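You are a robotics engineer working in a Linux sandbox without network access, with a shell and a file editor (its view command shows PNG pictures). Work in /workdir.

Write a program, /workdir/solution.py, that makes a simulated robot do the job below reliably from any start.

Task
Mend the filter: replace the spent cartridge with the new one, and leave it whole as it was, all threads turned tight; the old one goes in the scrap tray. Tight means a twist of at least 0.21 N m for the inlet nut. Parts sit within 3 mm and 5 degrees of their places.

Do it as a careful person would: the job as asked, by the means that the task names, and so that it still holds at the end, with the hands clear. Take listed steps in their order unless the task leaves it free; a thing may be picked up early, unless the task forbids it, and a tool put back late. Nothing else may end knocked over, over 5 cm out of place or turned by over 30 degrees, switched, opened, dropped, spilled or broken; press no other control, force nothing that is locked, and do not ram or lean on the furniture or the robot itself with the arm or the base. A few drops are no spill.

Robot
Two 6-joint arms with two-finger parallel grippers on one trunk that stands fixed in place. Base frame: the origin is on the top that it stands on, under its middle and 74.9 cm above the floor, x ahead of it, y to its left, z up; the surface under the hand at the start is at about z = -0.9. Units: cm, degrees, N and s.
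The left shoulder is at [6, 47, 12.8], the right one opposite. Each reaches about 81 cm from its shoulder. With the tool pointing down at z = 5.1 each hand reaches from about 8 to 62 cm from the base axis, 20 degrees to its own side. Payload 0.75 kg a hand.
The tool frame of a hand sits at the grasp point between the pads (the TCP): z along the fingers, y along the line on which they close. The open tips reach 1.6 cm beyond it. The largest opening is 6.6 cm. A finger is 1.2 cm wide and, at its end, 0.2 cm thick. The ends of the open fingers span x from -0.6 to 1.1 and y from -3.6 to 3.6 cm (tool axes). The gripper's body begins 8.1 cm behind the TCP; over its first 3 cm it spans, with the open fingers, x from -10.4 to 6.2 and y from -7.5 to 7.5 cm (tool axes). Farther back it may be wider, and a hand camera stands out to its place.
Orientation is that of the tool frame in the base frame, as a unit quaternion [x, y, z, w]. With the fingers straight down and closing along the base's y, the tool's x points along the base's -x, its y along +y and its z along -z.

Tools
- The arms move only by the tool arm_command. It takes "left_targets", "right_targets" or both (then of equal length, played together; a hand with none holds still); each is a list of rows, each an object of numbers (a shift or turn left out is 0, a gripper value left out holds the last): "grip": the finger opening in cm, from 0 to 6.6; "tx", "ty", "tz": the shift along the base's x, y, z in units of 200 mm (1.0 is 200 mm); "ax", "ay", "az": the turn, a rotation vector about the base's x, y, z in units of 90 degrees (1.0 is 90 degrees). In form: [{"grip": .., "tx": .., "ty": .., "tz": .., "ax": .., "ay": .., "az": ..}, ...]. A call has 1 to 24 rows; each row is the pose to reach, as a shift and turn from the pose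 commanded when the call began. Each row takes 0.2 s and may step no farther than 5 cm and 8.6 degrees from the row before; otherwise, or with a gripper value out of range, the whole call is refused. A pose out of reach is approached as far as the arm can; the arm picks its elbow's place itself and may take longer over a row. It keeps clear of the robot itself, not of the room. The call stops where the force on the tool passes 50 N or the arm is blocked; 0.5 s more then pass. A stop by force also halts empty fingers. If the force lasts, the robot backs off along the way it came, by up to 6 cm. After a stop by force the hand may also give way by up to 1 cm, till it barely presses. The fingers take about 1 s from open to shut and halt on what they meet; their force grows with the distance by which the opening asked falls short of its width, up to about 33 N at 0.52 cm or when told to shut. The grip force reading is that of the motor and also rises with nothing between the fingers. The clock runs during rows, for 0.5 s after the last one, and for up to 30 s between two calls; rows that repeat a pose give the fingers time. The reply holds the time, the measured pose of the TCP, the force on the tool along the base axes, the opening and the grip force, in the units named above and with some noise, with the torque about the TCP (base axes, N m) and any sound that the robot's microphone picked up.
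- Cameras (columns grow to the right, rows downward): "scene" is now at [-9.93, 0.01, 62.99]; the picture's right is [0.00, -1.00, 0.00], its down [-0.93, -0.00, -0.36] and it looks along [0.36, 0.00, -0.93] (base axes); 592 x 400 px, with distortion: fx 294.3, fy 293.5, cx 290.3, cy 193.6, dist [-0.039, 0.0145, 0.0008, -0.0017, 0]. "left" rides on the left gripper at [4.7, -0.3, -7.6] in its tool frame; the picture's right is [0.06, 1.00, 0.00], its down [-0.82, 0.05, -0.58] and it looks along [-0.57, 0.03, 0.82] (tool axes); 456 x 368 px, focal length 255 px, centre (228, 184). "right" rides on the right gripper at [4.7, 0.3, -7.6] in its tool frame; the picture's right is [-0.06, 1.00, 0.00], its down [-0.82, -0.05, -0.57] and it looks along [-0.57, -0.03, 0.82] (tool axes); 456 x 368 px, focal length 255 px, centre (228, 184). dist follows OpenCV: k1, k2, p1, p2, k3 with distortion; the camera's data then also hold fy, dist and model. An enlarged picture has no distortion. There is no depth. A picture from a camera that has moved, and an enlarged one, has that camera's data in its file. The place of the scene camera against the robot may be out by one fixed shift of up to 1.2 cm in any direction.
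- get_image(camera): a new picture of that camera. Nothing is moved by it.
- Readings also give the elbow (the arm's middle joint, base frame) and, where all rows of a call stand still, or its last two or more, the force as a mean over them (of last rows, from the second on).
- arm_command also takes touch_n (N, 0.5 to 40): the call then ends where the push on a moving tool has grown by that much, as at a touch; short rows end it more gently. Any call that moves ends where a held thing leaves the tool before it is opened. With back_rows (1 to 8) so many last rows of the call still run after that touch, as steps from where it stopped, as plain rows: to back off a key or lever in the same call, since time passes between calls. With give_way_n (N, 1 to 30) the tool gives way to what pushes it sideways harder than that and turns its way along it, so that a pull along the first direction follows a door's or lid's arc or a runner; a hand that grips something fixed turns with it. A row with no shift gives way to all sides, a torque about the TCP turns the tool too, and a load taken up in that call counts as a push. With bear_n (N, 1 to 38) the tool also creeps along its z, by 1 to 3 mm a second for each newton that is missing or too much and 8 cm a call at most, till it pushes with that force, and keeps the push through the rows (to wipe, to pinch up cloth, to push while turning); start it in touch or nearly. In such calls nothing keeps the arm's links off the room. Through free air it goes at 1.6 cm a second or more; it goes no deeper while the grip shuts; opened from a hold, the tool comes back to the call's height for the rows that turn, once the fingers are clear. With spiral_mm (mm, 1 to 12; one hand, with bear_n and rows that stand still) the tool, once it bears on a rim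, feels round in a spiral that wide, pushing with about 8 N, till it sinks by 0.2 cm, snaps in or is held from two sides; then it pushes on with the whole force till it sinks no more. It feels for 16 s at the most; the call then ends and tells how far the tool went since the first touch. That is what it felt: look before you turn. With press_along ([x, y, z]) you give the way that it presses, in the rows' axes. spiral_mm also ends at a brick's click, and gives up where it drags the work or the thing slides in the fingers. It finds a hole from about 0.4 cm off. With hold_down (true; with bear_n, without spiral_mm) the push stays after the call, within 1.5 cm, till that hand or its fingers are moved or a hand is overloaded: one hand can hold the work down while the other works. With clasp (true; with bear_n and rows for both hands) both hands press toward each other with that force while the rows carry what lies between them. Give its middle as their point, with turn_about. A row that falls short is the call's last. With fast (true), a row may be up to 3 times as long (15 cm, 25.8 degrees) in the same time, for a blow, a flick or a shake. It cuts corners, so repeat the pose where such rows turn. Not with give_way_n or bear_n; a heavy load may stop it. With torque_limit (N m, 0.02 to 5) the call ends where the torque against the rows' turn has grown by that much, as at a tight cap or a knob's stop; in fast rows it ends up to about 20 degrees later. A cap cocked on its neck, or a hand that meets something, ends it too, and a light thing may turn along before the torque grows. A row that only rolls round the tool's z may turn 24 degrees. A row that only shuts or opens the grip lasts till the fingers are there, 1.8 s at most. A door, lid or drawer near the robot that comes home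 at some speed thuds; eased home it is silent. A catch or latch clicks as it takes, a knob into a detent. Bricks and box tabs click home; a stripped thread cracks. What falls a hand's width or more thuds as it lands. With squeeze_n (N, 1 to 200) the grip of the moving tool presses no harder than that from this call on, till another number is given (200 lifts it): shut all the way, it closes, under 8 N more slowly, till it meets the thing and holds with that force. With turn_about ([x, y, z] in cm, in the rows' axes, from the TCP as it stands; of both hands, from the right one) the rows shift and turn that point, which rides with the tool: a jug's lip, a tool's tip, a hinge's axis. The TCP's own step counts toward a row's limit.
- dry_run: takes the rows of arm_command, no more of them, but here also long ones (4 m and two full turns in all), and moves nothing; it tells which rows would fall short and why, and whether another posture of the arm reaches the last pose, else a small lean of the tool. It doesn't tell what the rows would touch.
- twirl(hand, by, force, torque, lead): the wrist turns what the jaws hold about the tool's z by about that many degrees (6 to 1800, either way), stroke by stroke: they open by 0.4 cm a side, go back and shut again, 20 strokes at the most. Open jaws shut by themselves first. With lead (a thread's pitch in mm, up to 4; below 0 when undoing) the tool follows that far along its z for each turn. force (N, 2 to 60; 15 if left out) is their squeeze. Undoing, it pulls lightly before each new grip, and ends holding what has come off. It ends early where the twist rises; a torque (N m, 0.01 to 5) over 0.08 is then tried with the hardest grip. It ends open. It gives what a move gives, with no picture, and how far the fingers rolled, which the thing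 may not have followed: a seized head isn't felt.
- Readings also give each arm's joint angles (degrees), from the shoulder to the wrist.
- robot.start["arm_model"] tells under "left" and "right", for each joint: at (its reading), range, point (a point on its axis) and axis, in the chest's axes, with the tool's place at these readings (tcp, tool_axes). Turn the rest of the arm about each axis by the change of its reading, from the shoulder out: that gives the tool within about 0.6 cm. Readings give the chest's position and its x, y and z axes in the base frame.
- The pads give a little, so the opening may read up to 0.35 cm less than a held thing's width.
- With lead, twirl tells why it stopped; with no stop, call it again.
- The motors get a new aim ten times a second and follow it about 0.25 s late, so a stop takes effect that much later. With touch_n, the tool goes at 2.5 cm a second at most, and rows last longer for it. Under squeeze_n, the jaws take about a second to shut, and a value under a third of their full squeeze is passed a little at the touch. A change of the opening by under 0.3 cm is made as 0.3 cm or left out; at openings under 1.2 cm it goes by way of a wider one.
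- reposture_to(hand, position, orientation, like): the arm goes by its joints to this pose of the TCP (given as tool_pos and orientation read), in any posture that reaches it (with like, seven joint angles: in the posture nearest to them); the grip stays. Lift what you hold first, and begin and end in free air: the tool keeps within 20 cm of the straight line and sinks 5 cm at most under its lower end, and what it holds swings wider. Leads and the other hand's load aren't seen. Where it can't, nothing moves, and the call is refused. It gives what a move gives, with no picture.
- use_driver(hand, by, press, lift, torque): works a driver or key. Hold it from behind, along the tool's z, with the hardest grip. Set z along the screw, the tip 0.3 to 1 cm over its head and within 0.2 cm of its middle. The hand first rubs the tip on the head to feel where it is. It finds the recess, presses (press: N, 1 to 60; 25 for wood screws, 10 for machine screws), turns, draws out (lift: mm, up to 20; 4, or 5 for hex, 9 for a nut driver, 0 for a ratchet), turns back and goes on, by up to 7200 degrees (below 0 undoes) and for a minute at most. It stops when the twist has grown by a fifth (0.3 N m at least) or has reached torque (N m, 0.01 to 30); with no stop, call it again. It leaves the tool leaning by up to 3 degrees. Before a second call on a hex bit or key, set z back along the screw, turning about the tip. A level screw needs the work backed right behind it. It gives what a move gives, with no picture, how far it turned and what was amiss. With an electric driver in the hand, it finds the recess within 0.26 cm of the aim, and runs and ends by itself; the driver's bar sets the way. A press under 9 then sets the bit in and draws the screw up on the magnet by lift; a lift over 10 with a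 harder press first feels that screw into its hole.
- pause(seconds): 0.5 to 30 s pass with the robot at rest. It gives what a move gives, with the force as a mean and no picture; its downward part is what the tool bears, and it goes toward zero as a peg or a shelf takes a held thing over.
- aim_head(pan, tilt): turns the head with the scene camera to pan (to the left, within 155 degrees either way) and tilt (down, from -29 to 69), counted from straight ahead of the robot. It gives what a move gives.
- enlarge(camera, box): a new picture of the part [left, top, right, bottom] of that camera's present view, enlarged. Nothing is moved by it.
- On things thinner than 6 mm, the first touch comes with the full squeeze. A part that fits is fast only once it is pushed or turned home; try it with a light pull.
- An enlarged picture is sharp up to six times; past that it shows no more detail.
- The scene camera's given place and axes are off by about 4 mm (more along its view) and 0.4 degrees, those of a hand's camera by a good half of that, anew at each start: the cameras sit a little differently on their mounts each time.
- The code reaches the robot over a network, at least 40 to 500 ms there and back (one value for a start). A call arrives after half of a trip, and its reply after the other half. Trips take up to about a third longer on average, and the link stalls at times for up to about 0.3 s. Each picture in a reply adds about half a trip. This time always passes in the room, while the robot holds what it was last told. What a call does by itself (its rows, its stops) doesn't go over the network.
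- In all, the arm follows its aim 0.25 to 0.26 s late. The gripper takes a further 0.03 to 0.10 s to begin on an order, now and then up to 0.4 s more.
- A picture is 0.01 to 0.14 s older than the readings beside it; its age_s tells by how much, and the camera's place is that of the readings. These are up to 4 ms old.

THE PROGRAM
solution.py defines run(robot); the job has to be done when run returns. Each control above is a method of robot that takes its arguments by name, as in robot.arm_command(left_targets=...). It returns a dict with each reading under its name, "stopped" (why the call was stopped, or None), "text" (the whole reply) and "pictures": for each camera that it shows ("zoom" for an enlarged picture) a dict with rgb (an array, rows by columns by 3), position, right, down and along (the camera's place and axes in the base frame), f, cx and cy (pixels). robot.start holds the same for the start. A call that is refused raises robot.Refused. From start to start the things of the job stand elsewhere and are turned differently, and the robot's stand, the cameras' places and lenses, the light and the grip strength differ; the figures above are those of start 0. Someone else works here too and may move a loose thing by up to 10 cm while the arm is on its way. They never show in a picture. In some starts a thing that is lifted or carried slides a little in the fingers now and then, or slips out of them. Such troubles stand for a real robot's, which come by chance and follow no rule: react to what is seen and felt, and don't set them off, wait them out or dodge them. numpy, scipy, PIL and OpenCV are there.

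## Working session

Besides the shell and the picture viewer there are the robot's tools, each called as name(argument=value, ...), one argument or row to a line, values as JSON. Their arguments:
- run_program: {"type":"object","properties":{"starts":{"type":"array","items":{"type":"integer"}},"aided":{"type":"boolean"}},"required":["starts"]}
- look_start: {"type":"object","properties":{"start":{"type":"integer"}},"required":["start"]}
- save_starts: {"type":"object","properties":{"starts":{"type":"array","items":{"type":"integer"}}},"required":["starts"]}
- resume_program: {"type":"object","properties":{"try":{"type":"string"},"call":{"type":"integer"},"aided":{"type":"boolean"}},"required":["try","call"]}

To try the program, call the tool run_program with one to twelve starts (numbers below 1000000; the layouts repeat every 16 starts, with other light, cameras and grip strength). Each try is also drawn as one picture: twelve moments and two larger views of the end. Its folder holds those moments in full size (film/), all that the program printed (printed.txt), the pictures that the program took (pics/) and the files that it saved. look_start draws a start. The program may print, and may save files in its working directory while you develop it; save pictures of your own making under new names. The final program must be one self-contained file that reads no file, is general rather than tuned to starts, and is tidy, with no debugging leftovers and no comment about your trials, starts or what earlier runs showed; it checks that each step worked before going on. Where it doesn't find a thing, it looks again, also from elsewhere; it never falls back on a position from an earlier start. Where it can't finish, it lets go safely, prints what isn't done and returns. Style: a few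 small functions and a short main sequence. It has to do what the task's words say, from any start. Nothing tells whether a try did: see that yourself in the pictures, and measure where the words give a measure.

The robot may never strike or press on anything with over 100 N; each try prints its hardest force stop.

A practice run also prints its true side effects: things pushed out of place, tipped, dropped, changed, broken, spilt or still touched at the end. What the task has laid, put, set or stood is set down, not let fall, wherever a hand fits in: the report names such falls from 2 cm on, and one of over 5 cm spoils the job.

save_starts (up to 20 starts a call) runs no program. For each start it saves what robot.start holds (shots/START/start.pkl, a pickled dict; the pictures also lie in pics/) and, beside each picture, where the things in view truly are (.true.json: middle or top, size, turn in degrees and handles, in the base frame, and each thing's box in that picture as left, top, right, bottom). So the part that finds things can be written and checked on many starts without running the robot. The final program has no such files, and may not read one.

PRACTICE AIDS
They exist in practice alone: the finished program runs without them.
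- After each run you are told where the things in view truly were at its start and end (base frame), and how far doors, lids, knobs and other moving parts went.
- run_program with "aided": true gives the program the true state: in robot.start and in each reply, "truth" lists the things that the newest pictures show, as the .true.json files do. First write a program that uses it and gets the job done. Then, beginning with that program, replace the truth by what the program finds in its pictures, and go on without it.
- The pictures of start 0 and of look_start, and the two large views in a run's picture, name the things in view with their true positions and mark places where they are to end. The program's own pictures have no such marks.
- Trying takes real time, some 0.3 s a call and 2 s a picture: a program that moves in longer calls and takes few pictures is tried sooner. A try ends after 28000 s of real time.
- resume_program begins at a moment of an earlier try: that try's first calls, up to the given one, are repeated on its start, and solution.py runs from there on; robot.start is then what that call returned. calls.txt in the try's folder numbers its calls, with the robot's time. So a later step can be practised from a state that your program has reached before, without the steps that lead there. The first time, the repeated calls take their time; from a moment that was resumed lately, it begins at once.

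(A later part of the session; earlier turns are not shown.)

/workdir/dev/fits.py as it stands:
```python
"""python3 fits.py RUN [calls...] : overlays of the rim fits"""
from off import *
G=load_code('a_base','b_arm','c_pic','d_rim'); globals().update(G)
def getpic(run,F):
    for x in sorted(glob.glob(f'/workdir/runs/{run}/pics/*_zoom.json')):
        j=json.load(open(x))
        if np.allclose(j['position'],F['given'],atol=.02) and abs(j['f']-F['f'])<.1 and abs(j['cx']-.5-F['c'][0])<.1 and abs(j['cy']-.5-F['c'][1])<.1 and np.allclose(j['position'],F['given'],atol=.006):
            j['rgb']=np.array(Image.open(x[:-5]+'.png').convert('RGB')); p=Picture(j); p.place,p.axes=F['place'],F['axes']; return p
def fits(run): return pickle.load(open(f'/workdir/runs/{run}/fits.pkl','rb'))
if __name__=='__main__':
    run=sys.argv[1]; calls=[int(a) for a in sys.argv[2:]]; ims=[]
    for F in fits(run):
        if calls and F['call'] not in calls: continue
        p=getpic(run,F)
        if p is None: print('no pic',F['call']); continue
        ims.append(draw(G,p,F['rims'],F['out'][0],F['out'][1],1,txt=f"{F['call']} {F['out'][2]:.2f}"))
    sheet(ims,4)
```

```bash
cd /workdir/dev; sed -n 1,300p g_job.py
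```

```text
# ---------------------------------------------------------------- the job

SPIGOT = [(0.99, -0.075), (0.913, 0), (0.67, 0), (0.595, -0.075)]
BORE = [(1.45, 0), (0.55, 0)]
DOME = [(0.62, 0), (2.5, -0.53), (2.53, -8.9)]
MOUTH = [(2.53, 0), (2.3, 0), (2.5, -8.4)]
PILE = [(2.1, -0.05), (1.85, 0), (0.87, 0), (0.6, 0), (2.1, -3.9)]
DRUM = [(2.1, -0.05), (1.85, 0), (0.87, 0), (0.6, 0), (2.1, -3.55)]
ROD = 13.9       # height of the filter's rod over the table
SEEN = 0.45      # the least score of a part's circles in a picture that shows it
TIGHT = 0.45     # N m of twist for the nut, as read with the wrist's friction
SPREAD = np.array([1.0, 0.4, 0.4, 2.5, 2.5, 2.5, 0.2, 0.2, 0.2, 0.2, 0.2, 0.2])   # of an arm's errors
ASIDE, TRAY, FILTER = "set aside", "put in the scrap tray", "fitted to the filter"


class Job:
    def __init__(self, robot):
        self.robot, self.random = robot, np.random.default_rng(0)
        self.arms = [Arm(robot, "left"), Arm(robot, "right")]
        self.nut = Part("inlet nut", SPIGOT, BORE, 1.5, 2.42, 15.35, 0.45, 0.35, colour=yellowness)
        self.housing = Part("housing", DOME, MOUTH, 2.53, 8.9, 12.85, 1.7, 1.2)
        self.pile = Part("pile of rings", PILE, PILE, 2.1, 3.9, 12.2, 1.8, 0.35)
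        self.spent = Part("spent cartridge", DRUM, DRUM, 2.1, 3.55, 8.3, 0.9, None, (0, 12, 24))
        self.new = Part("new cartridge", DRUM, DRUM, 2.1, 3.55, 8.3, 0.9, 0.8, (0, 12, 24), blueness)
        self.room = Room([self.nut, self.housing, self.pile, self.spent, self.new])
        self.shift = np.zeros(3)      # of the scene camera from its given place
        self.worker = None            # the arm that works on the filter

    # ---- finding things

    def scene(self, pan=0):
        """A picture of the scene camera, with the hands out of its way."""
        self.clear_away()
        self.robot.aim_head(pan=pan, tilt=69)
        return Picture(self.robot.get_image(camera="scene")["pictures"]["scene"], shift=self.shift)

    def sightings(self, near):
        """Pictures from more and more places: from the head first, then from the hands over this place."""
        for pan in (0, 60, -60):
            yield self.scene(pan)
        for arm in sorted(self.arms, key=lambda arm: not arm.calibrated) if self.worker else []:
            self.clear_away()
            for pose in self.views(arm, np.r_[near[:2], self.room.table + 13], 4):
                self.go(arm, pose)
                yield Picture(self.robot.get_image(camera=arm.name)["pictures"][arm.name], arm)

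    def seek(self, name, near, find):
        """Looks from one place after another till a picture shows the thing."""
        if not any(find(picture) for picture in self.sightings(near)):
            raise Trouble(f"the {name} is nowhere to be seen")

    def spot(self, picture, part, height):
        """The part's top as this picture's camera sees it: where it was, near there, or where its colour is."""
        room, guesses = self.room, []
        if part.top is not None:
            guesses += [(part.top, 1.2), (np.r_[part.top[:2], height], 11)]
        if part.colour:
            pixels = peaks(cv2.GaussianBlur(part.colour(picture.rgb), (0, 0), 4), 3)
            guesses += [(guess, 2.5) for guess in picture.points(pixels, height)] if len(pixels) else []
        others = [other.top for other in room.parts if other is not part and other.top is not None]
        others += [] if room.rod is None else [np.r_[room.rod[:2], room.table + 5]]
        for guess, reach in guesses:
            zoom = picture.enlarge(self.robot, guess[None], reach + 3.5)
            alike = [top for top in others if not (room.on_rod(top) and room.on_rod(guess))]
            top, _, quality = fit_rims(zoom, part.rims, guess, reach, 0.045 * norm(guess - zoom.place), ignore=alike)
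            note("spot", part.name, reach, top, top - guess, quality)
            if guess is part.top and quality > SEEN:
                return top
            if quality > 1.5 * SEEN and (not self.worker or room.distance(picture.level(top, height), [part, "tray"]) > -0.5):
                return top
        return None

    def locate(self, picture, part):
        """Updates the part's place if the picture shows it elsewhere; tells whether it shows it at all."""
        height = self.room.table + part.height
        top = self.spot(picture, part, height)
        if top is None:
            return False
        if self.room.on_rod(top):
            part.top = np.r_[self.room.rod[:2], max(top[2], part.seat[2])]
        elif part.top is None or norm(picture.level(top, part.top[2]) - part.top) > 0.9:
            part.top = picture.level(top, height)
            note("LOCATED", part.name, part.top)
        return True

    def locate_tray(self, picture):
        tray = find_tray(picture, self.room.table)
        self.room.tray = tray or self.room.tray
        return tray is not None

    def survey(self):
        """Finds the tray and the loose parts anew; gives the picture."""
        scene = self.scene()
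        self.locate_tray(scene)
        for part in self.room.parts:
            if not self.room.on_rod(part.top) and all(arm.load is not part for arm in self.arms):
                self.locate(scene, part)
        return scene

    def chart(self, nut_top, scale):
        """Sets out the room from the place and the size of the nut on the whole filter."""
        room, scene = self.room, self.scene()
        for part in room.parts:
            part.resize(scale)
        room.table = nut_top[2] - self.nut.level
        room.rod = np.r_[nut_top[:2], room.table + ROD * scale]
        for part in room.parts:
            part.seat = np.r_[nut_top[:2], room.table + part.level]
            part.top = None if part is self.new else part.seat
        room.leaflet, room.bare = find_leaflet(scene, room.table), bare_table(scene, room.table)
        self.locate_tray(scene)
        note("chart", scale, self.shift, room.table, room.tray and room.tray[0])

    def locate_filter(self, scene):
        """Finds the filter by its nut, and calibrates the nearer arm and the scene camera on it."""
        nut, height = self.nut, self.room.table + self.nut.level
        seen = self.spot(scene, nut, height)
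        if seen is None:
            return False
        self.chart(scene.level(seen, height), nut.scale)
        arm = min(self.arms, key=lambda arm: norm(arm.shoulder - seen))
        try:
            scale = self.calibrate(arm, nut, 0.8)
        except Missed:
            return False
        self.worker, self.shift = arm, nut.top - scene.place - (seen - scene.place) * scale / nut.scale
        self.chart(nut.top, scale)
        return True

    def views(self, arm, point, count, least_tilt=-18):
        """Free poses, as unlike as can be and the farthest first, from which the hand camera sees the point."""
        views = self.random.uniform([-3, -1.5, 4, -100, least_tilt, -16], [0, 1.5, 11, 100, 36, 16], (1500, 6))
        poses = np.column_stack([np.tile(point, (len(views), 1)), views[:, 3:]])
        poses[:, :3] -= (arm.axes_at(poses) @ views[:, :3, None])[..., 0]
        gap = self.room.clearance(arm, poses)
        free = gap > np.clip(np.sort(gap)[-100], 1, 3)
        note("views", free.sum(), np.sort(gap)[-100])
        if free.sum() < count:
            return []
        marks, poses = views[free] * [3, 3, 4, 0.3, 1, 1], poses[free]
        chosen = [np.argmin(norm(marks - [0, 0, 44, 0, 0, 0]))]
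        while len(chosen) < count:
            chosen.append(norm(marks[:, None] - marks[chosen]).min(1).argmax())
        return poses[chosen[:1] + sorted(chosen[1:], key=lambda index: -marks[index, 2])]

    def calibrate(self, arm, part, doubt):
        """Finds the arm's errors and the part's place from many views of its top; gives the part's scale."""
        guess, values, pictures, seen = part.top, np.r_[arm.errors, part.top, part.scale], [], []

        def measure(picture, reach):
            top, _, quality = fit_rims(picture, part.model[0] * values[15], values[12:15], reach, reach)
            note("view", top - values[12:15], quality)
            return (top - picture.place) @ picture.axes / values[15], quality

        def misses(values):
            for picture in pictures:
                picture.calibrate(values[:12])
            thought = np.array([(values[12:15] - picture.place) @ picture.axes for picture in pictures])
            scales = norm(thought) / norm(np.array(seen))
            grown = (guess[2] - self.room.table) * (values[15] / part.scale - 1) * UP
            return np.r_[(thought / scales[:, None] - seen).ravel() / 0.015, (scales / values[15] - 1) / 0.005,
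                         values[:12] / SPREAD, (values[12:15] - guess - grown) / doubt, (values[15] - part.scale) / 0.04]

        for number, pose in enumerate(self.views(arm, guess, 12)):
            if number > 2 * len(pictures) + 1:
                break
            self.go(arm, pose)
            reach = 3.2 if len(pictures) < 4 else 1.5
            picture = arm.snap(part.ends(values[12:15]), part.rims[:, 0].max() + reach)
            sight, quality = measure(picture, reach)
            if quality > SEEN:
                pictures.append(picture)
                seen.append(sight)
                values = least_squares(misses, values, loss="soft_l1", f_scale=3).x
                arm.adopt(values[:12])
        if len(pictures) >= 8:
            seen[:] = [measure(picture, 0.4)[0] for picture in pictures]
            values = least_squares(misses, values, loss="cauchy", f_scale=3).x
            note("calibrate", arm.name, values, "\n   ", norm(misses(values)[:3 * len(seen)].reshape(-1, 3)))
            if np.sort(norm(misses(values)[:3 * len(seen)].reshape(-1, 3)))[7] < 4:
                arm.adopt(values[:12])
                part.top, arm.calibrated = values[12:15], True
                return values[15]
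        arm.adopt(np.zeros(12))
        raise Missed(f"the views of the {part.name} do not agree")

    def look(self, arm, part, reach=1.2, depth=0.8):
        """Finds the part's top with the hand camera."""
        picture = arm.snap(part.ends(part.top), part.rims[:, 0].max() + reach + 0.3)
        top, _, quality = fit_rims(picture, part.rims, part.top, reach, depth)
        note("look", part.name, top, top - part.top, quality)
        if quality < SEEN:
            raise Missed(f"the {part.name} is not where it was")
        part.top = top

    def look_in_hand(self, arm):
        """Finds how the held part sits in the fingers; tells how far it has slid out since the last look."""
        part, (place, R) = arm.load, arm.frame()
        top, axis = arm.held_top(), R @ arm.held[1]
        picture = arm.snap(part.ends(top, axis), part.rims[:, 0].max() + 1.2)
        fits = [fit_rims(picture, part.rims, top - slide * axis, reach, 1.5 * reach, tilt, axis)
                for slide, reach, tilt in ((0, 0.7, 6), (1.4, 1.2, 12))]
        now, axis_now, quality = max(fits, key=lambda fit: fit[2])
        note("in hand", part.name, (now - top) @ R, np.degrees((axis_now - axis) @ R), quality, rim_scores(picture, edge_field(picture), part.rims[-1:], now[None], axis_now[None], 72), arm.width)
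        if quality < SEEN:
            return np.inf
        arm.held = (now - place) @ R, axis_now @ R
        return (top - now) @ axis

    # ---- taking and putting

    def go(self, arm, pose):
        arm.move(*self.room.route(arm, pose), step=2 if arm.load else 3)

    def clear_away(self, but=None):
        for arm in self.arms:
            if arm is not but and norm(arm.pose[:3] - arm.home[:3]) > 5:
                self.go(arm, arm.home)

    def draw_up(self, arm, height):
        """Raises the open fingers over this height, and over the rod where they are at it."""
        over_rod = norm(arm.pose[:2] - self.room.rod[:2]) < 4
        height = max(height + 2.5, self.room.rod[2] + 1 if over_rod else 0) + TIP
        arm.move(arm.pose + max(height - arm.pose[2], 0) * RISE, step=1.5)
        arm.grip(OPEN)

    def sweep(self, arm, pose, skip):
        """The widest range of rolls that is free at this pose."""
        rolls = np.arange(-150, 151, 10.0)
        poses = np.tile(pose, (len(rolls), 1))
        poses[:, 3] = rolls
        gap = self.room.clearance(arm, poses, skip, 5)
        labels, _ = ndimage.label(gap >= min(2.7, np.sort(gap)[-10]))
        free = rolls[labels == 1 + np.bincount(labels)[1:].argmax()]
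        note("sweep", free[0], free[-1], gap.min())
        return free[0], free[-1]

    def close_on(self, arm, part, axis=UP):
        place, R = arm.frame()
        arm.grip(0)
        note("grasp", part.name, arm.where() - arm.pose, arm.width, 2 * part.radius)
        if abs(arm.width + 0.15 - 2 * part.radius) > 0.5:
            raise Missed(f"the fingers did not close on the {part.name}")
        arm.held = (part.top - place) @ R, axis @ R

    def take(self, arm, part, pose):
        """Comes down on the part, takes it and lifts it free."""
        room = self.room
        self.clear_away(but=arm)
        if not arm.calibrated:
            self.calibrate(arm, part, 0.4)
        on_rod = room.on_rod(part.top)
        above = max(part.depth + 2.5, room.rod[2] - pose[2] + 1 if on_rod else 0) + TIP
        screwed = part is self.nut and on_rod
        if screwed:
            pose[3], end = self.sweep(arm, pose, room.around(part.top))
        self.go(arm, pose + above * RISE)
        self.look(arm, part)
        pose = np.r_[part.top - part.depth * UP, pose[3:]]
        arm.move(pose + (above - 1) * RISE, pose, step=1.5)
        arm.settle(0.06 if screwed else 0.15)
        self.close_on(arm, part)
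        if screwed:
            self.unscrew(arm, pose[3], end)
        self.lift(arm, part)

    def lift(self, arm, part):
        """Lifts the part a little and then free; puts it back if it has slid in the fingers."""
        pose, origin = arm.pose, part.top
        arm.load, part.top = part, None
        arm.move(pose + 3 * RISE, step=0.6)
        if not part.slack or self.look_in_hand(arm) < part.slack:
            return arm.move(pose + self.room.rise(part, origin) * RISE, step=1)
        arm.move(pose + 2.6 * RISE, free=False)
        arm.lower(pose[2])
        arm.grip(2 * part.radius + 1.4)
        arm.load, part.top = None, origin
        if part is self.pile and not self.room.on_rod(origin):
            self.square_up(arm, part, pose)
        raise Missed(f"the {part.name} slid in the fingers")

    def square_up(self, arm, part, pose):
        """Squeezes a pile from all sides, so that its rings line up."""
        for roll in np.clip(pose[3] + np.array([0, 80, 0, -60]), *self.sweep(arm, pose, [part])):
            arm.move(np.r_[pose[:3], roll, pose[4:]])
            arm.grip(0)
            arm.grip(2 * part.radius + 1.4)

    def release(self, arm, part):
        part.top, arm.load = arm.held_top(), None
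        arm.grip(2 * part.radius + 1.4)
        self.draw_up(arm, part.top[2])
        self.look(arm, part)

    def set_down(self, arm, put):
        """Stands the held part on the table or in the tray."""
        part = arm.load
        top = put[:3] + part.depth * UP
        self.go(arm, arm.pose_for(top + 5 * UP, put[3]))
        unsure = self.look_in_hand(arm) == np.inf
```

```bash
cd /workdir/dev; sed -n 301,570p g_job.py; cat devlog.py x_lay.py
```

```text
        pose = arm.pose_for(top, put[3])
        arm.move(pose + (4.2 if unsure or self.room.in_tray(top) else 1) * RISE, step=1.5)
        if not arm.lower(pose[2] - 2) or arm.height() > pose[2] + (3 if unsure else 1.5):
            raise Missed(f"the {part.name} did not come to stand where it should")
        note("down", part.name, arm.where() - pose)
        self.release(arm, part)

    def thread(self, arm, roll, deep):
        """Lowers the held part over the rod till its top rests this deep, feeling round where it catches."""
        part, rod = arm.load, self.room.rod
        back = (arm.shoulder - rod) * [1, 1, 0]
        self.go(arm, arm.pose_for(rod + 4 * back / norm(back) + (part.height + 2.5) * UP, roll))
        if self.look_in_hand(arm) == np.inf:
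            raise Missed(f"the {part.name} does not sit right in the fingers")
        meets = self.pile.top[2] if part is self.housing else rod[2]
        pose = arm.pose_for(np.r_[rod[:2], meets + part.height + 1.2], roll)
        arm.move(arm.pose_for(rod + (part.height + 2) * UP, roll), pose, step=1)
        arm.settle()
        tries = 0
        while tries < 20 and arm.lower(arm.pose_for(part.seat, roll)[2] - 1):
            note("thread", part.name, arm.where() - pose, arm.held_top()[2] - deep)
            if tries % 4 == 1:
                self.look_in_hand(arm)
                pose = arm.pose_for(np.r_[rod[:2], arm.held_top()[2] + 0.6], roll)
            if arm.held_top()[2] < deep:
                return
            if not tries or arm.height() < pose[2] - 1.1:
                pose, tries = np.r_[pose[:2], arm.height() + 0.6, pose[3:]], 0
            tries += 1
            arm.move(arm.pose + 0.5 * RISE, free=False)
            beside = pose + np.r_[turn(137 * tries * UP) @ [0.09 * (tries % 10) ** 0.5, 0, 0], 0, 0, 0]
            arm.move(beside + 0.2 * RISE, beside - 0.1 * RISE, free=False)
        raise Missed(f"the {part.name} does not go down to its place")

    def fit(self, arm, roll):
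        """Puts the held part in its place in the filter."""
        part, room = arm.load, self.room
        if part is self.nut:
            end, roll = self.sweep(arm, arm.pose_for(part.seat, 0), room.around(part.seat))
            self.thread(arm, roll, room.rod[2] + part.height + 0.4)
            self.screw(arm, roll, end)
        else:
            self.thread(arm, roll, part.seat[2] + 0.45)
        self.release(arm, part)
        note("seated", part.name, part.top - part.seat)
        if part.top[2] > part.seat[2] + 0.3:
            raise Missed(f"the {part.name} stands too high in the filter")

    # ---- a part that has fallen

    def find_fallen(self, part, before):
        """Top and axis of the part, from close looks at whatever is new on the table; None if it is not there."""
        room = self.room
        for place in newcomers(before, self.scene(), room.table + part.radius)[:3]:
            foot = place - part.radius * UP
            arm = min(self.arms, key=lambda arm: (not arm.calibrated, norm(arm.shoulder - place)))
            if room.distance(place, [part, "tray"]) > -1:
                guess, part.top, fits = part.top, foot + part.height * UP, [(None, None, 0)]
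                for pose in self.views(arm, place, 7, 12):
                    self.go(arm, pose)
                    fits.append(fit_fallen(arm.snap(place[None], part.height / 2 + 4), part, foot))
                    note("fallen", part.name, place, *fits[-1])
                top, axis, quality = max(fits, key=lambda fit: fit[2])
                if quality > 1.5 * SEEN:
                    return top, axis
                part.top = guess
        return None

    def plan_turn(self, part, top, axis):
        """The arm and its poses to give a fallen part a quarter turn, or to lay it where there is room for that."""
        room, options = self.room, []
        middle, yaw = top - (part.depth + 0.9) * axis, np.degrees(np.arctan2(axis[1], axis[0]))
        spots, crowding = room.spots(part)
        for arm in (arm for arm in self.arms if arm.calibrated):
            for side, first, last in ((180, 50, -40), (0, -40, 50), (180, 0, 50), (0, 0, -40)):
                roll = (yaw + side - arm.heading(middle) + 180) % 360 - 180
                place = middle - 1.2 * arm.axes_at(np.r_[middle, roll, first, 0])[:, 2]
                picks, cost = room.holds(arm, part, [place + part.depth * UP], [first], [roll])
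                puts, costs = room.holds(arm, part, spots, [last])
                costs = cost[0] + costs[0] + crowding + 50 * (first == 0)
                options.append((costs.min(), arm, picks[0, 0], puts[0, costs.argmin()]))
        cost, arm, pick, put = min(options, key=lambda option: option[0])
        if cost == np.inf:
            raise Trouble(f"no hand can get at the fallen {part.name}")
        put[4] *= pick[4] != 0
        rest = part.height - part.depth - 0.9 if put[4] and axis[2] > -0.7 else part.radius
        put[2] = room.table + rest + 1.2 * np.cos(np.radians(put[4]))
        note("plan turn", part.name, np.array([option[0] for option in options]), arm.name, pick, put)
        return arm, pick, put

    def stand_up(self, part, top, axis):
        """Takes a fallen part with a slanted hand, and sets it down with the hand slanted the other way."""
        if axis[2] > 0.7 or part is self.spent and self.room.in_tray(top):
            part.top = top
            return
        arm, pick, put = self.plan_turn(part, top, axis)
        above = (part.height / 2 + 4) * RISE
        self.clear_away(but=arm)
        self.go(arm, pick + above)
        arm.move(pick, step=1.5)
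        arm.settle(0.15)
        part.top = top
        self.close_on(arm, part, axis)
        arm.load, part.top = part, None
        arm.move(pick + above, step=1)
        self.go(arm, put + above)
        arm.move(put + 1.5 * RISE, step=1.5)
        arm.lower(put[2] - 1)
        note("stood", arm.where() - put)
        self.release(arm, part)

    # ---- the nut

    def regrip(self, arm, roll):
        """Lets go of the nut, rolls back and takes it anew at the height where it now is."""
        nut = self.nut
        nut.top, arm.load = arm.held_top(), None
        arm.ease()
        arm.grip(2 * nut.radius + 1.4)
        arm.roll(roll, 22)
        self.look(arm, nut, 0.5, 0.6)
        arm.move(np.r_[self.room.rod[:2], nut.top[2] - nut.depth, roll, 0, 0])
        arm.settle()
        self.close_on(arm, nut)

    def unscrew(self, arm, start, end):
        """Undoes the nut stroke by stroke, till it follows a light pull."""
        for _ in range(int(4000 / (end - start))):
            arm.roll(end)
            if arm.pull():
                return
            self.regrip(arm, start)
        raise Missed("the nut does not come off")

    def screw(self, arm, start, end):
        """Turns the nut down stroke by stroke, and then tight in small steps."""
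        self.nut.top, arm.load = arm.held_top(), None
        if norm(arm.pose[4:]) > 1.5 or norm(arm.held[0][:2]) > 0.15:
            self.regrip(arm, start)
        for _ in range(int(4500 / (start - end))):
            arm.move(arm.pose - 0.25 * RISE, free=False)
            free = True
            while free and arm.pose[3] > end:
                free = arm.roll(max(end, arm.pose[3] - 115), 5, torque_limit=0.22) and arm.twist < 0.25
                note("wind", arm.pose[3], arm.push, arm.twist)
            self.regrip(arm, start)
            twists = []
            while not free and len(twists) < 16 and max(twists, default=0) < TIGHT:
                arm.roll(arm.pose[3] - 2.5)
                twists.append(arm.twist)
            if twists and twists[-1] > 0.75 * TIGHT:
                note("tight", np.array(twists))
                return
        raise Missed("the nut does not get tight")

    # ---- planning

    def plan(self, part, goal):
        """The arm and its poses to take and to put the part, and whether that is the goal or a stop on the way."""
        room, options = self.room, []
        arms = self.arms if len(part.tilts) > 1 else [self.worker]
        spots, crowding = room.spots(part)
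        stops = {arm: room.holds(arm, part, spots) for arm in arms}
        ends, onward = {}, np.maximum(norm(spots - self.worker.shoulder) - norm(room.rod - self.worker.shoulder), 0) / 4
        if goal != ASIDE:
            top = part.seat if goal == FILTER else room.tray[0] + part.height * UP
            ends = {arm: room.holds(arm, part, [top]) for arm in (arms if goal == TRAY else [self.worker])}
            onward = 5 + np.min([(stops[arm][1] + cost).min(0) for arm, (_, cost) in ends.items()], 0)
        for arm in arms:
            picks, first = room.holds(arm, part, [part.top])
            choices = [(stops[arm][0], stops[arm][1] + crowding + onward, goal == ASIDE)]
            for puts, cost, final in choices + ([(*ends[arm], True)] if arm in ends else []):
                tilt, index = np.unravel_index((first + cost).argmin(), cost.shape)
                options.append(((first + cost).min(), arm, picks[tilt, 0], puts[tilt, index], final))
        best = min(options, key=lambda option: option[0])
        note("plan", part.name, np.array([option[0] for option in options]), best[1].name, *best[2:])
        if best[0] == np.inf:
            raise Trouble(f"no hand can get at the {part.name}")
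        return best[1:]

    def back_off(self):
        """Raises the hands from where a step went amiss, and takes note of a part that has left the fingers."""
        for arm in self.arms:
            part = arm.load
            if part and arm.width < 2 * part.radius - 1:
                top = arm.held_top()
                arm.load, part.top = None, part.seat if self.room.on_rod(top) else np.r_[top[:2], self.room.table + part.height]
            if arm.load:
                arm.move(arm.pose + max(self.room.rise(part, arm.held_top()), 0) * RISE, step=1)
            elif norm(arm.pose[:3] - arm.home[:3]) > 5:
                arm.grip(OPEN)
                self.draw_up(arm, min(arm.pose[2] + 2, self.nut.seat[2] + 1))

    def empty_hands(self):
        for arm in self.arms:
            if arm.load:
                spots, crowding = self.room.spots(arm.load)
                puts, cost = self.room.holds(arm, arm.load, spots)
                tilt = np.abs(np.array(arm.load.tilts) - arm.pose_for(spots[0], 0)[4]).argmin()
                self.set_down(arm, puts[tilt, (cost[tilt] + crowding).argmin()])

    def find(self, part, before):
        """Finds the part anew, and stands it up if it has fallen since the picture from before."""
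        if self.locate(self.scene(), part):
            return
        fallen = self.find_fallen(part, before)
        if fallen:
            self.stand_up(part, *fallen)
        else:
            self.seek(part.name, self.room.rod if part.top is None else part.top, lambda picture: self.locate(picture, part))

    def bring(self, part, goal):
        """Carries the part to its goal, and begins anew where that goes amiss."""
        miss = before = None
        for _ in range(10):
            try:
                if miss:
                    self.back_off()
                scene = self.survey()
                before = before or scene
                self.empty_hands()
                if miss or part.top is None:
                    self.find(part, before)
                if goal == TRAY and self.room.tray is None:
                    self.seek("scrap tray", -self.room.rod, self.locate_tray)
                if goal == TRAY and self.room.in_tray(part.top) or goal == ASIDE and not self.room.on_rod(part.top):
                    return
                miss = None
                arm, pick, put, final = self.plan(part, goal)
                self.take(arm, part, pick)
                if final and goal == FILTER:
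                    return self.fit(arm, put[3])
                self.set_down(arm, put)
                if final:
                    return
            except Missed as error:
                miss = error
                note("MISSED", miss)
        raise Trouble(miss or f"the {part.name} is out of reach")

    def give_up(self):
        """Sets down what the hands hold and takes them out of the way."""
        for step in (self.back_off, self.empty_hands, self.clear_away):
            try:
                step()
            except (Trouble, self.robot.Refused) as trouble:
                print(f"While letting go, {trouble}.")


def run(robot):
    job = Job(robot)
    steps = [(job.nut, ASIDE), (job.housing, ASIDE), (job.pile, ASIDE), (job.spent, TRAY), (job.new, FILTER),
             (job.pile, FILTER), (job.housing, FILTER), (job.nut, FILTER), (job.spent, TRAY)]
    try:
        for arm in job.arms:
            arm.start_out()
        job.seek("filter", None, job.locate_filter)
        while steps:
            job.bring(*steps[0])
            steps.pop(0)
        print("The filter is mended.")
    except (Trouble, robot.Refused) as trouble:
        print(f"Stopped, as {trouble}. Not done:", "; ".join(f"{part.name} {goal}" for part, goal in steps[:-1] or steps))
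        job.give_up()




import pickle, time, traceback
np.set_printoptions(precision=2, suppress=True, linewidth=200)
NOTES=[]; SPY=None
def note(*a):
    line=f"[{len(SPY.log) if SPY else 0}] "+' '.join(f"{x:.2f}" if isinstance(x,(float,np.floating)) else str(x) for x in a)
    NOTES.append(line)
class Spy:
    def __init__(s,robot):
        s._r=robot; s.start=robot.start; s.Refused=robot.Refused; s.log=[]; s.truth={}
        for t in robot.start.get('truth',[]): s.truth[t['name']]=t
    def __getattr__(s,name):
        f=getattr(s._r,name)
        def g(**kw):
            r=f(**kw)
            for t in r.get('truth',[]): s.truth[t['name']]=t
            s.log.append((name,kw,{k:(v if k!='pictures' else {c:{a:b for a,b in p.items() if a!='rgb'} for c,p in v.items()}) for k,v in r.items()}))
            if r.get('stopped'): note('STOPPED',r['stopped'])
            if 'heard' in r.get('text',''): note('SOUND',[l for l in r['text'].split('\n') if 'heard' in l])
            return r
        return g
FITS=[]
_fit=fit_rims
def fit_rims(picture,rims,top,reach,depth,tilt=0,axis=UP,ignore=()):
    out=_fit(picture,rims,top,reach,depth,tilt,axis,ignore)
    FITS.append(dict(call=getattr(picture,'call',None),place=picture.place,axes=picture.axes,rims=rims,top=top,axis=axis,args=(reach,depth,tilt),out=out,given=picture.given[0]-picture.shift,f=picture.focal[0],c=picture.centre))
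    return out
_pinit=Picture.__init__
def _init(self,data,arm=None,shift=0):
    _pinit(self,data,arm,shift); self.call=len(SPY.log) if SPY else 0
Picture.__init__=_init
JOB=[]
_jinit=Job.__init__
def _ji(self,robot):
    _jinit(self,robot); JOB.append(self)
Job.__init__=_ji
_run=run
def run(robot):
    global SPY
    NOTES.clear(); FITS.clear(); JOB.clear()
    SPY=Spy(robot); t=time.process_time()
    try: _run(SPY)
    except Exception:
        note(traceback.format_exc()); print(traceback.format_exc().strip().split('\n')[-1][-200:])
    finally:
        note('cpu',time.process_time()-t)
        open('notes.txt','w').write('\n'.join(NOTES)+'\n')
        pickle.dump(({k:v for k,v in SPY.start.items() if k!='pictures'},SPY.log),open('log.pkl','wb'))
        pickle.dump(FITS,open('fits.pkl','wb'))


def lay(job, part, first, last, roll):
    """dev: takes the standing part with a slanted hand and lays it down"""
    arm, room = job.worker, job.room
    job.clear_away(but=arm)
    middle = part.top - (part.depth + 0.9) * UP
    picks, cost = room.holds(arm, part, [part.top], [first])
    pick = picks[0, 0]; pick[:3] = middle - 1.2 * arm.axes_at(pick)[:, 2]
    spots, crowding = room.spots(part)
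    puts, costs = room.holds(arm, part, spots, [last], [roll])
    put = puts[0, (costs[0] + crowding).argmin()]; put[2] = room.table + part.radius + 1.2 * np.cos(np.radians(last))
    note("LAY", part.name, pick, put, cost, costs.min())
    above = (part.height / 2 + 4) * RISE
    job.go(arm, pick + above); arm.move(pick, step=1.5); arm.settle(0.15); job.close_on(arm, part)
    arm.load, part.top = part, None
    arm.move(pick + above, step=1); job.go(arm, put + above); arm.move(put + 1.5 * RISE, step=1.5); arm.lower(put[2] - 1)
    part.top, arm.load = np.r_[arm.held_top()[:2], room.table + part.height], None
    arm.grip(OPEN); job.draw_up(arm, part.top[2])

def _run(robot):
    job = Job(robot)
    for arm in job.arms:
        arm.start_out()
    job.seek("filter", None, job.locate_filter)
    job.survey()
    job.sightings = lambda near: []
    for part, rolls in ((job.new, (40,)), (job.nut, (30, -70)), (job.housing, (-30, 60))):
        if part is not job.new:
            job.bring(part, ASIDE)
        for k, roll in enumerate(rolls):
            before = job.survey()
            lay(job, part, *((-40, 50), (50, -40))[k], roll)
            for _ in range(3):
                try:
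                    job.find(part, before)
                    break
                except Missed as e:
                    note("MISSED", e); job.back_off()
                except Trouble as e:
                    note("TROUBLE", e); job.back_off(); break
```

```bash
cd /workdir; ls; ls runs 2>/dev/null | tail -20; cat dev/fal.py; cat dev/nq.sh dev/nv.sh; cat dev/slips.py
```

```text
dev
pics
runs
shots
solution.py
start0
031_start60
031_start76
032_start80
032_start81
032_start83
032_start84
032_start85
032_start92
036_start82
036_start86
036_start87
036_start88
036_start89
036_start90
036_start91
036_start93
036_start94
036_start95
037_start109
038_start109
from fits import *
run=sys.argv[1]; a,b=int(sys.argv[2]),int(sys.argv[3])
ims=[cv2.resize(draw(G,getpic(run,F),F['rims'],F['out'][0],F['out'][1],1,txt=f"{F['call']} {F['out'][2]:.2f}"),None,fx=.6,fy=.6,interpolation=cv2.INTER_AREA) for F in fits(run) if F['args'][2]==15 and a<=F['call']<=b]
sheet(ims[:28],7)
# notes without the step lists
grep -v -e ' low ' -e ' route ' -e ' wind ' /workdir/runs/$1/notes.txt | cut -c1-${2:-170} | sed 's/  */ /g; s/\[ /[/g; s/ \]/]/g'
# compact view of a run's notes
cut -c1-${2:-190} /workdir/runs/$1/notes.txt | sed 's/  */ /g; s/\[ /[/g; s/ \]/]/g' | awk '/ low /{printf "%s/%s ",$3+0,$4+0; p=1; next} / wind /{printf "w%s/%s/%s ",$3+0,$4+0,$5+0; p=1; next}{if(p)print ""; p=0; print}'
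import pickle,os,re,sys
n=0
for run in sorted(os.listdir('../runs')):
    if run[:3]<(sys.argv[1] if len(sys.argv)>1 else '025') or not os.path.exists(f'../runs/{run}/log.pkl'): continue
    start,log=pickle.load(open(f'../runs/{run}/log.pkl','rb')); n+=1
    notes=open(f'../runs/{run}/notes.txt').read().split('\n')
    for i,(name,kw,r) in enumerate(log):
        if r.get('stopped') and 'held thing' in r['stopped']:
            g=[l for l in notes if ' grasp ' in l and int(l[1:l.index(']')])<=i+1][-1]
            part=g.split(' grasp ')[1].split(' [')[0]
            key={'inlet nut':'nut','pile of rings':'bead','rings':'bead'}.get(part,part)
            seq=[(k+1,t['centre'],t['tilt']) for k,(_,_,q) in enumerate(log) for t in q.get('truth',[]) if key in t['name']]
            b=[s for s in seq if s[0]<=i]; a=[s for s in seq if s[0]>i+3]
            print(run,i+1,part,'before',b[-1] if b else None,'after',a[0] if a else None)
print(n,'runs')
```

```bash
cd /workdir/dev; python3 slips.py 000; sh nq.sh 038_start109 | grep -e fallen -e LAY -e "plan turn" -e stood -e MISSED | cut -c1-170; cat fits.py
```

```text
[47] LAY new cartridge [21.68 -4.69 1.85 120. -40. 0.] [6. 20. 2.06 40. 50. 0.] [[10.39]] 11.44
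[76] fallen new cartridge [6.57 18.63 1.29] [5.41 21.05 1.13] [-0.62 0.78 0.06] 0.70
[78] fallen new cartridge [6.57 18.63 1.29] [5.48 21.11 1.22] [-0.65 0.76 0.06] 0.97
[81] fallen new cartridge [6.57 18.63 1.29] [6.42 18.96 0.68] [0.85 -0.49 0.18] 0.38
[83] fallen new cartridge [6.57 18.63 1.29] [5.34 21. 1.27] [-0.63 0.77 0.] 1.04
[85] fallen new cartridge [6.57 18.63 1.29] [5.61 21.17 1.26] [-0.67 0.74 0.05] 0.56
[88] fallen new cartridge [6.57 18.63 1.29] [7.43 18.52 1.27] [0.65 -0.76 0.01] 1.06
[91] fallen new cartridge [6.57 18.63 1.29] [5.48 21.14 1.23] [-0.66 0.75 0.06] 0.70
[91] plan turn new cartridge [inf inf 66.97 59.2] left [6.27 19.89 2.46 39.61 0. 0.] [20. 20. 2.49 0. -0. 0.]
[103] stood [0.15 -0.01 0.18 -0.52 0.2 -0.25]
[107] MISSED the new cartridge is not where it was
[120] fallen new cartridge [20.34 18.74 1.29] [19.75 21.26 1.33] [-0.46 0.89 0.06] 0.97
[122] fallen new cartridge [20.34 18.74 1.29] [22.82 20.34 -0.08] [0.9 0.42 0.05] 0.31
[124] fallen new cartridge [20.34 18.74 1.29] [20.92 20.63 0.56] [0.83 0.55 0.06] 0.38
[126] fallen new cartridge [20.34 18.74 1.29] [19.65 21.23 1.42] [-0.45 0.89 0.01] 1.18
[129] fallen new cartridge [20.34 18.74 1.29] [19.89 21.28 1.35] [-0.47 0.88 0.] 1.08
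[131] fallen new cartridge [20.34 18.74 1.29] [21.51 20.75 2.12] [0.16 0.25 0.96] 0.38
[133] fallen new cartridge [20.34 18.74 1.29] [19.66 21.22 1.36] [-0.46 0.89 0.02] 1.09
[133] plan turn new cartridge [inf inf 62.94 inf] left [20.46 19.62 2.6 -1.06 0. 0.] [20. 20. 2.49 -30. 0. 0.]
[147] stood [0.07 -0.12 -0.05 -0.31 0.44 -0.1]
[151] MISSED the new cartridge is not where it was
[164] fallen new cartridge [19.78 19.16 1.29] [19.54 19.64 2.29] [-0.2 -0.2 0.96] 0.38
[166] fallen new cartridge [19.78 19.16 1.29] [20.04 21.71 1.39] [0.04 1. 0.02] 1.23
[168] fallen new cartridge [19.78 19.16 1.29] [20. 21.7 1.45] [0.04 1. 0.01] 1.26
[170] fallen new cartridge [19.78 19.16 1.29] [19.82 19.59 1.49] [0.68 0.73 -0.07] 0.31
[173] fallen new cartridge [19.78 19.16 1.29] [19.53 19.18 1.42] [-0.62 0.76 0.18] 0.45
[175] fallen new cartridge [19.78 19.16 1.29] [20.41 20.19 1.42] [-0.94 -0.01 0.34] 0.41
[178] fallen new cartridge [19.78 19.16 1.29] [22.23 19.81 1.09] [0.99 0.13 0.03] 0.34
[178] plan turn new cartridge [20.05 inf 63.13 inf] left [19.96 20.82 2.19 -29.74 50. 0.] [20. 20. 1.85 0. -40. 0.]
[191] stood [0.04 -0.05 0. 0.54 -0.04 -0.29]
[292] LAY inlet nut [5.4 19.47 1.31 -60. -40. 0.] [0. 16. 1.46 30. 50. 0.] [[7.85]] 11.29
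[323] fallen inlet nut [0.48 13.97 0.69] [-0.13 16.32 0.34] [-0.32 0.95 0.01] 0.72
[325] fallen inlet nut [0.48 13.97 0.69] [-0.98 15.24 0.95] [-0.96 -0.05 0.27] 0.49
[328] fallen inlet nut [0.48 13.97 0.69] [1.77 15.04 0.47] [0.93 0.36 -0.02] 0.58
[331] fallen inlet nut [0.48 13.97 0.69] [-0.22 14.53 1.58] [0.03 -0.07 1.] 0.56
[334] fallen inlet nut [0.48 13.97 0.69] [0.37 14.36 -0.7] [-0. -0. -1.] 0.55
[337] fallen inlet nut [0.48 13.97 0.69] [0.51 13.85 1.3] [-0.73 -0.67 -0.09] 0.63
[340] fallen inlet nut [0.48 13.97 0.69] [0.62 14.26 0.83] [0.3 -0.95 -0.04] 0.83
[340] plan turn inlet nut [inf inf inf 59.22] left [0.21 15.55 2.08 28.06 0. 0.] [28. 14. 1.89 -30. -0. 0.]
[352] stood [0.18 0.04 0.36 -0.22 0.28 -0.]
[356] MISSED the inlet nut is not where it was
[371] fallen inlet nut [28.05 12.91 0.69] [28.25 12.66 0.85] [0.08 -1. -0.02] 0.75
[373] fallen inlet nut [28.05 12.91 0.69] [26.33 12.86 -0.44] [1. 0.03 -0.01] 0.55
[375] fallen inlet nut [28.05 12.91 0.69] [28.01 15.11 0.84] [-0.08 1. 0.] 1.16
[377] fallen inlet nut [28.05 12.91 0.69] [28.28 15.02 0.63] [-0.11 0.99 0.02] 0.57
[379] fallen inlet nut [28.05 12.91 0.69] [28.07 12.76 1.24] [0.08 -1. -0.] 0.81
[381] fallen inlet nut [28.05 12.91 0.69] [28.07 15.08 0.81] [-0.09 1. 0.] 1.16
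[384] fallen inlet nut [28.05 12.91 0.69] [28.08 15.02 0.77] [-0.09 1. 0.01] 1.02
[384] plan turn inlet nut [24.58 inf 63.15 inf] left [28.05 14.68 1.61 -28.91 50. 0.] [28. 14. 1.18 -30. -40. 0.]
[397] stood [-0.09 -0.01 0.24 0.47 0.03 -0.4]
[406] LAY inlet nut [28.19 15.65 1.23 -60. 50. 0.] [6. 20. 1.61 -70. -40. 0.] [[11.85]] 8.11
[436] fallen inlet nut [6.63 19.71 0.69] [6.75 20.7 0.13] [-0.24 0.97 0.] 0.60
[438] fallen inlet nut [6.63 19.71 0.69] [5.71 20.06 1.14] [-0.94 -0.34 0.05] 0.91
[441] fallen inlet nut [6.63 19.71 0.69] [5.41 20.06 0.62] [-0.94 -0.35 -0.01] 0.97
[444] fallen inlet nut [6.63 19.71 0.69] [5.72 19.91 1.31] [-0.92 -0.39 -0.01] 1.17
[446] fallen inlet nut [6.63 19.71 0.69] [5.84 20.83 1.13] [-0.99 -0.14 -0.03] 0.90
[449] fallen inlet nut [6.63 19.71 0.69] [5.3 20.11 0.76] [-0.94 -0.35 -0.01] 1.22
[452] fallen inlet nut [6.63 19.71 0.69] [5.4 20.45 0.97] [-0.94 -0.34 0.01] 0.92
[452] plan turn inlet nut [22.62 21.1 65.42 60.08] left [5.84 20.31 1.69 -70.54 -40. 0.] [0. 16. 1.03 -30. 50. 0.]
[465] stood [-0.1 -0.08 0.06 0.58 0.42 0.2]
[500] LAY housing [7.41 21.2 6.46 -45. -40. 0.] [28. 12. 2.49 -30. 50. 0.] [[7.52]] 11.29
[527] fallen housing [27.98 8.09 1.72] [27.6 13.8 2.1] [-0.04 1. 0.01] 0.97
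[529] fallen housing [27.98 8.09 1.72] [29.72 8.85 8.11] [0.13 0.19 0.97] 0.45
[532] fallen housing [27.98 8.09 1.72] [23.11 7.04 2.21] [-0.97 -0.24 0.04] 0.44
[535] fallen housing [27.98 8.09 1.72] [34.42 9.45 1.62] [0.79 0.6 0.07] 0.63
[537] fallen housing [27.98 8.09 1.72] [28.06 4.59 1.11] [0.06 -0.99 -0.11] 0.71
[539] fallen housing [27.98 8.09 1.72] [28.32 13.32 0.99] [-0.06 1. 0.02] 1.01
[541] fallen housing [27.98 8.09 1.72] [27.44 13.58 1.75] [-0.04 1. 0.04] 1.05
[541] plan turn housing [22.15 inf 63.23 inf] left [27.51 11.91 2.42 -28.67 50. 0.] [6. 24. 6.38 0. -40. 0.]
[555] stood [0.08 0.02 -0.01 0.28 -0.16 -0.26]
[565] LAY housing [5.21 25.06 6.16 60. 50. 0.] [8. 22. 2.64 60. -40. 0.] [[12.17]] 7.85
[591] fallen housing [5.87 21.66 1.72] [3.17 22.96 8.34] [0.06 -0.22 0.97] 0.49
[593] fallen housing [5.87 21.66 1.72] [10.05 21.2 1.94] [0.9 -0.43 0.03] 0.90
[595] fallen housing [5.87 21.66 1.72] [2.53 26.59 1.96] [-0.79 0.62 0.01] 0.44
[598] fallen housing [5.87 21.66 1.72] [9.92 21.19 1.85] [0.91 -0.42 0.06] 1.15
[601] fallen housing [5.87 21.66 1.72] [10.09 21.16 1.97] [0.9 -0.44 0.03] 1.01
[604] fallen housing [5.87 21.66 1.72] [1.44 25.16 1.68] [-0.91 0.41 -0.03] 0.71
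[607] fallen housing [5.87 21.66 1.72] [10.14 21.18 1.93] [0.91 -0.42 0.03] 1.01
[607] plan turn housing [48.08 26.56 65.92 59.99] left [8.26 21.96 2.6 61.61 -40. 0.] [28. 12. 6.23 -30. 50. 0.]
[622] stood [0.1 -0.01 0.06 1.4 0.29 1.05]
"""python3 fits.py RUN [calls...] : overlays of the rim fits"""
from off import *
G=load_code('a_base','b_arm','c_pic','d_rim'); globals().update(G)
def getpic(run,F):
    for x in sorted(glob.glob(f'/workdir/runs/{run}/pics/*_zoom.json')):
        j=json.load(open(x))
        if np.allclose(j['position'],F['given'],atol=.02) and abs(j['f']-F['f'])<.1 and abs(j['cx']-.5-F['c'][0])<.1 and abs(j['cy']-.5-F['c'][1])<.1 and np.allclose(j['position'],F['given'],atol=.006):
            j['rgb']=np.array(Image.open(x[:-5]+'.png').convert('RGB')); p=Picture(j); p.place,p.axes=F['place'],F['axes']; return p
def fits(run): return pickle.load(open(f'/workdir/runs/{run}/fits.pkl','rb'))
if __name__=='__main__':
    run=sys.argv[1]; calls=[int(a) for a in sys.argv[2:]]; ims=[]
    for F in fits(run):
        if calls and F['call'] not in calls: continue
        p=getpic(run,F)
        if p is None: print('no pic',F['call']); continue
        ims.append(draw(G,p,F['rims'],F['out'][0],F['out'][1],1,txt=f"{F['call']} {F['out'][2]:.2f}"))
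    sheet(ims,4)Traceback (most recent call last):
  File "/workdir/dev/slips.py", line 5, in <module>
    start,log=pickle.load(open(f'../runs/{run}/log.pkl','rb')); n+=1
    ^^^^^^^^^
ValueError: too many values to unpack (expected 2)
```

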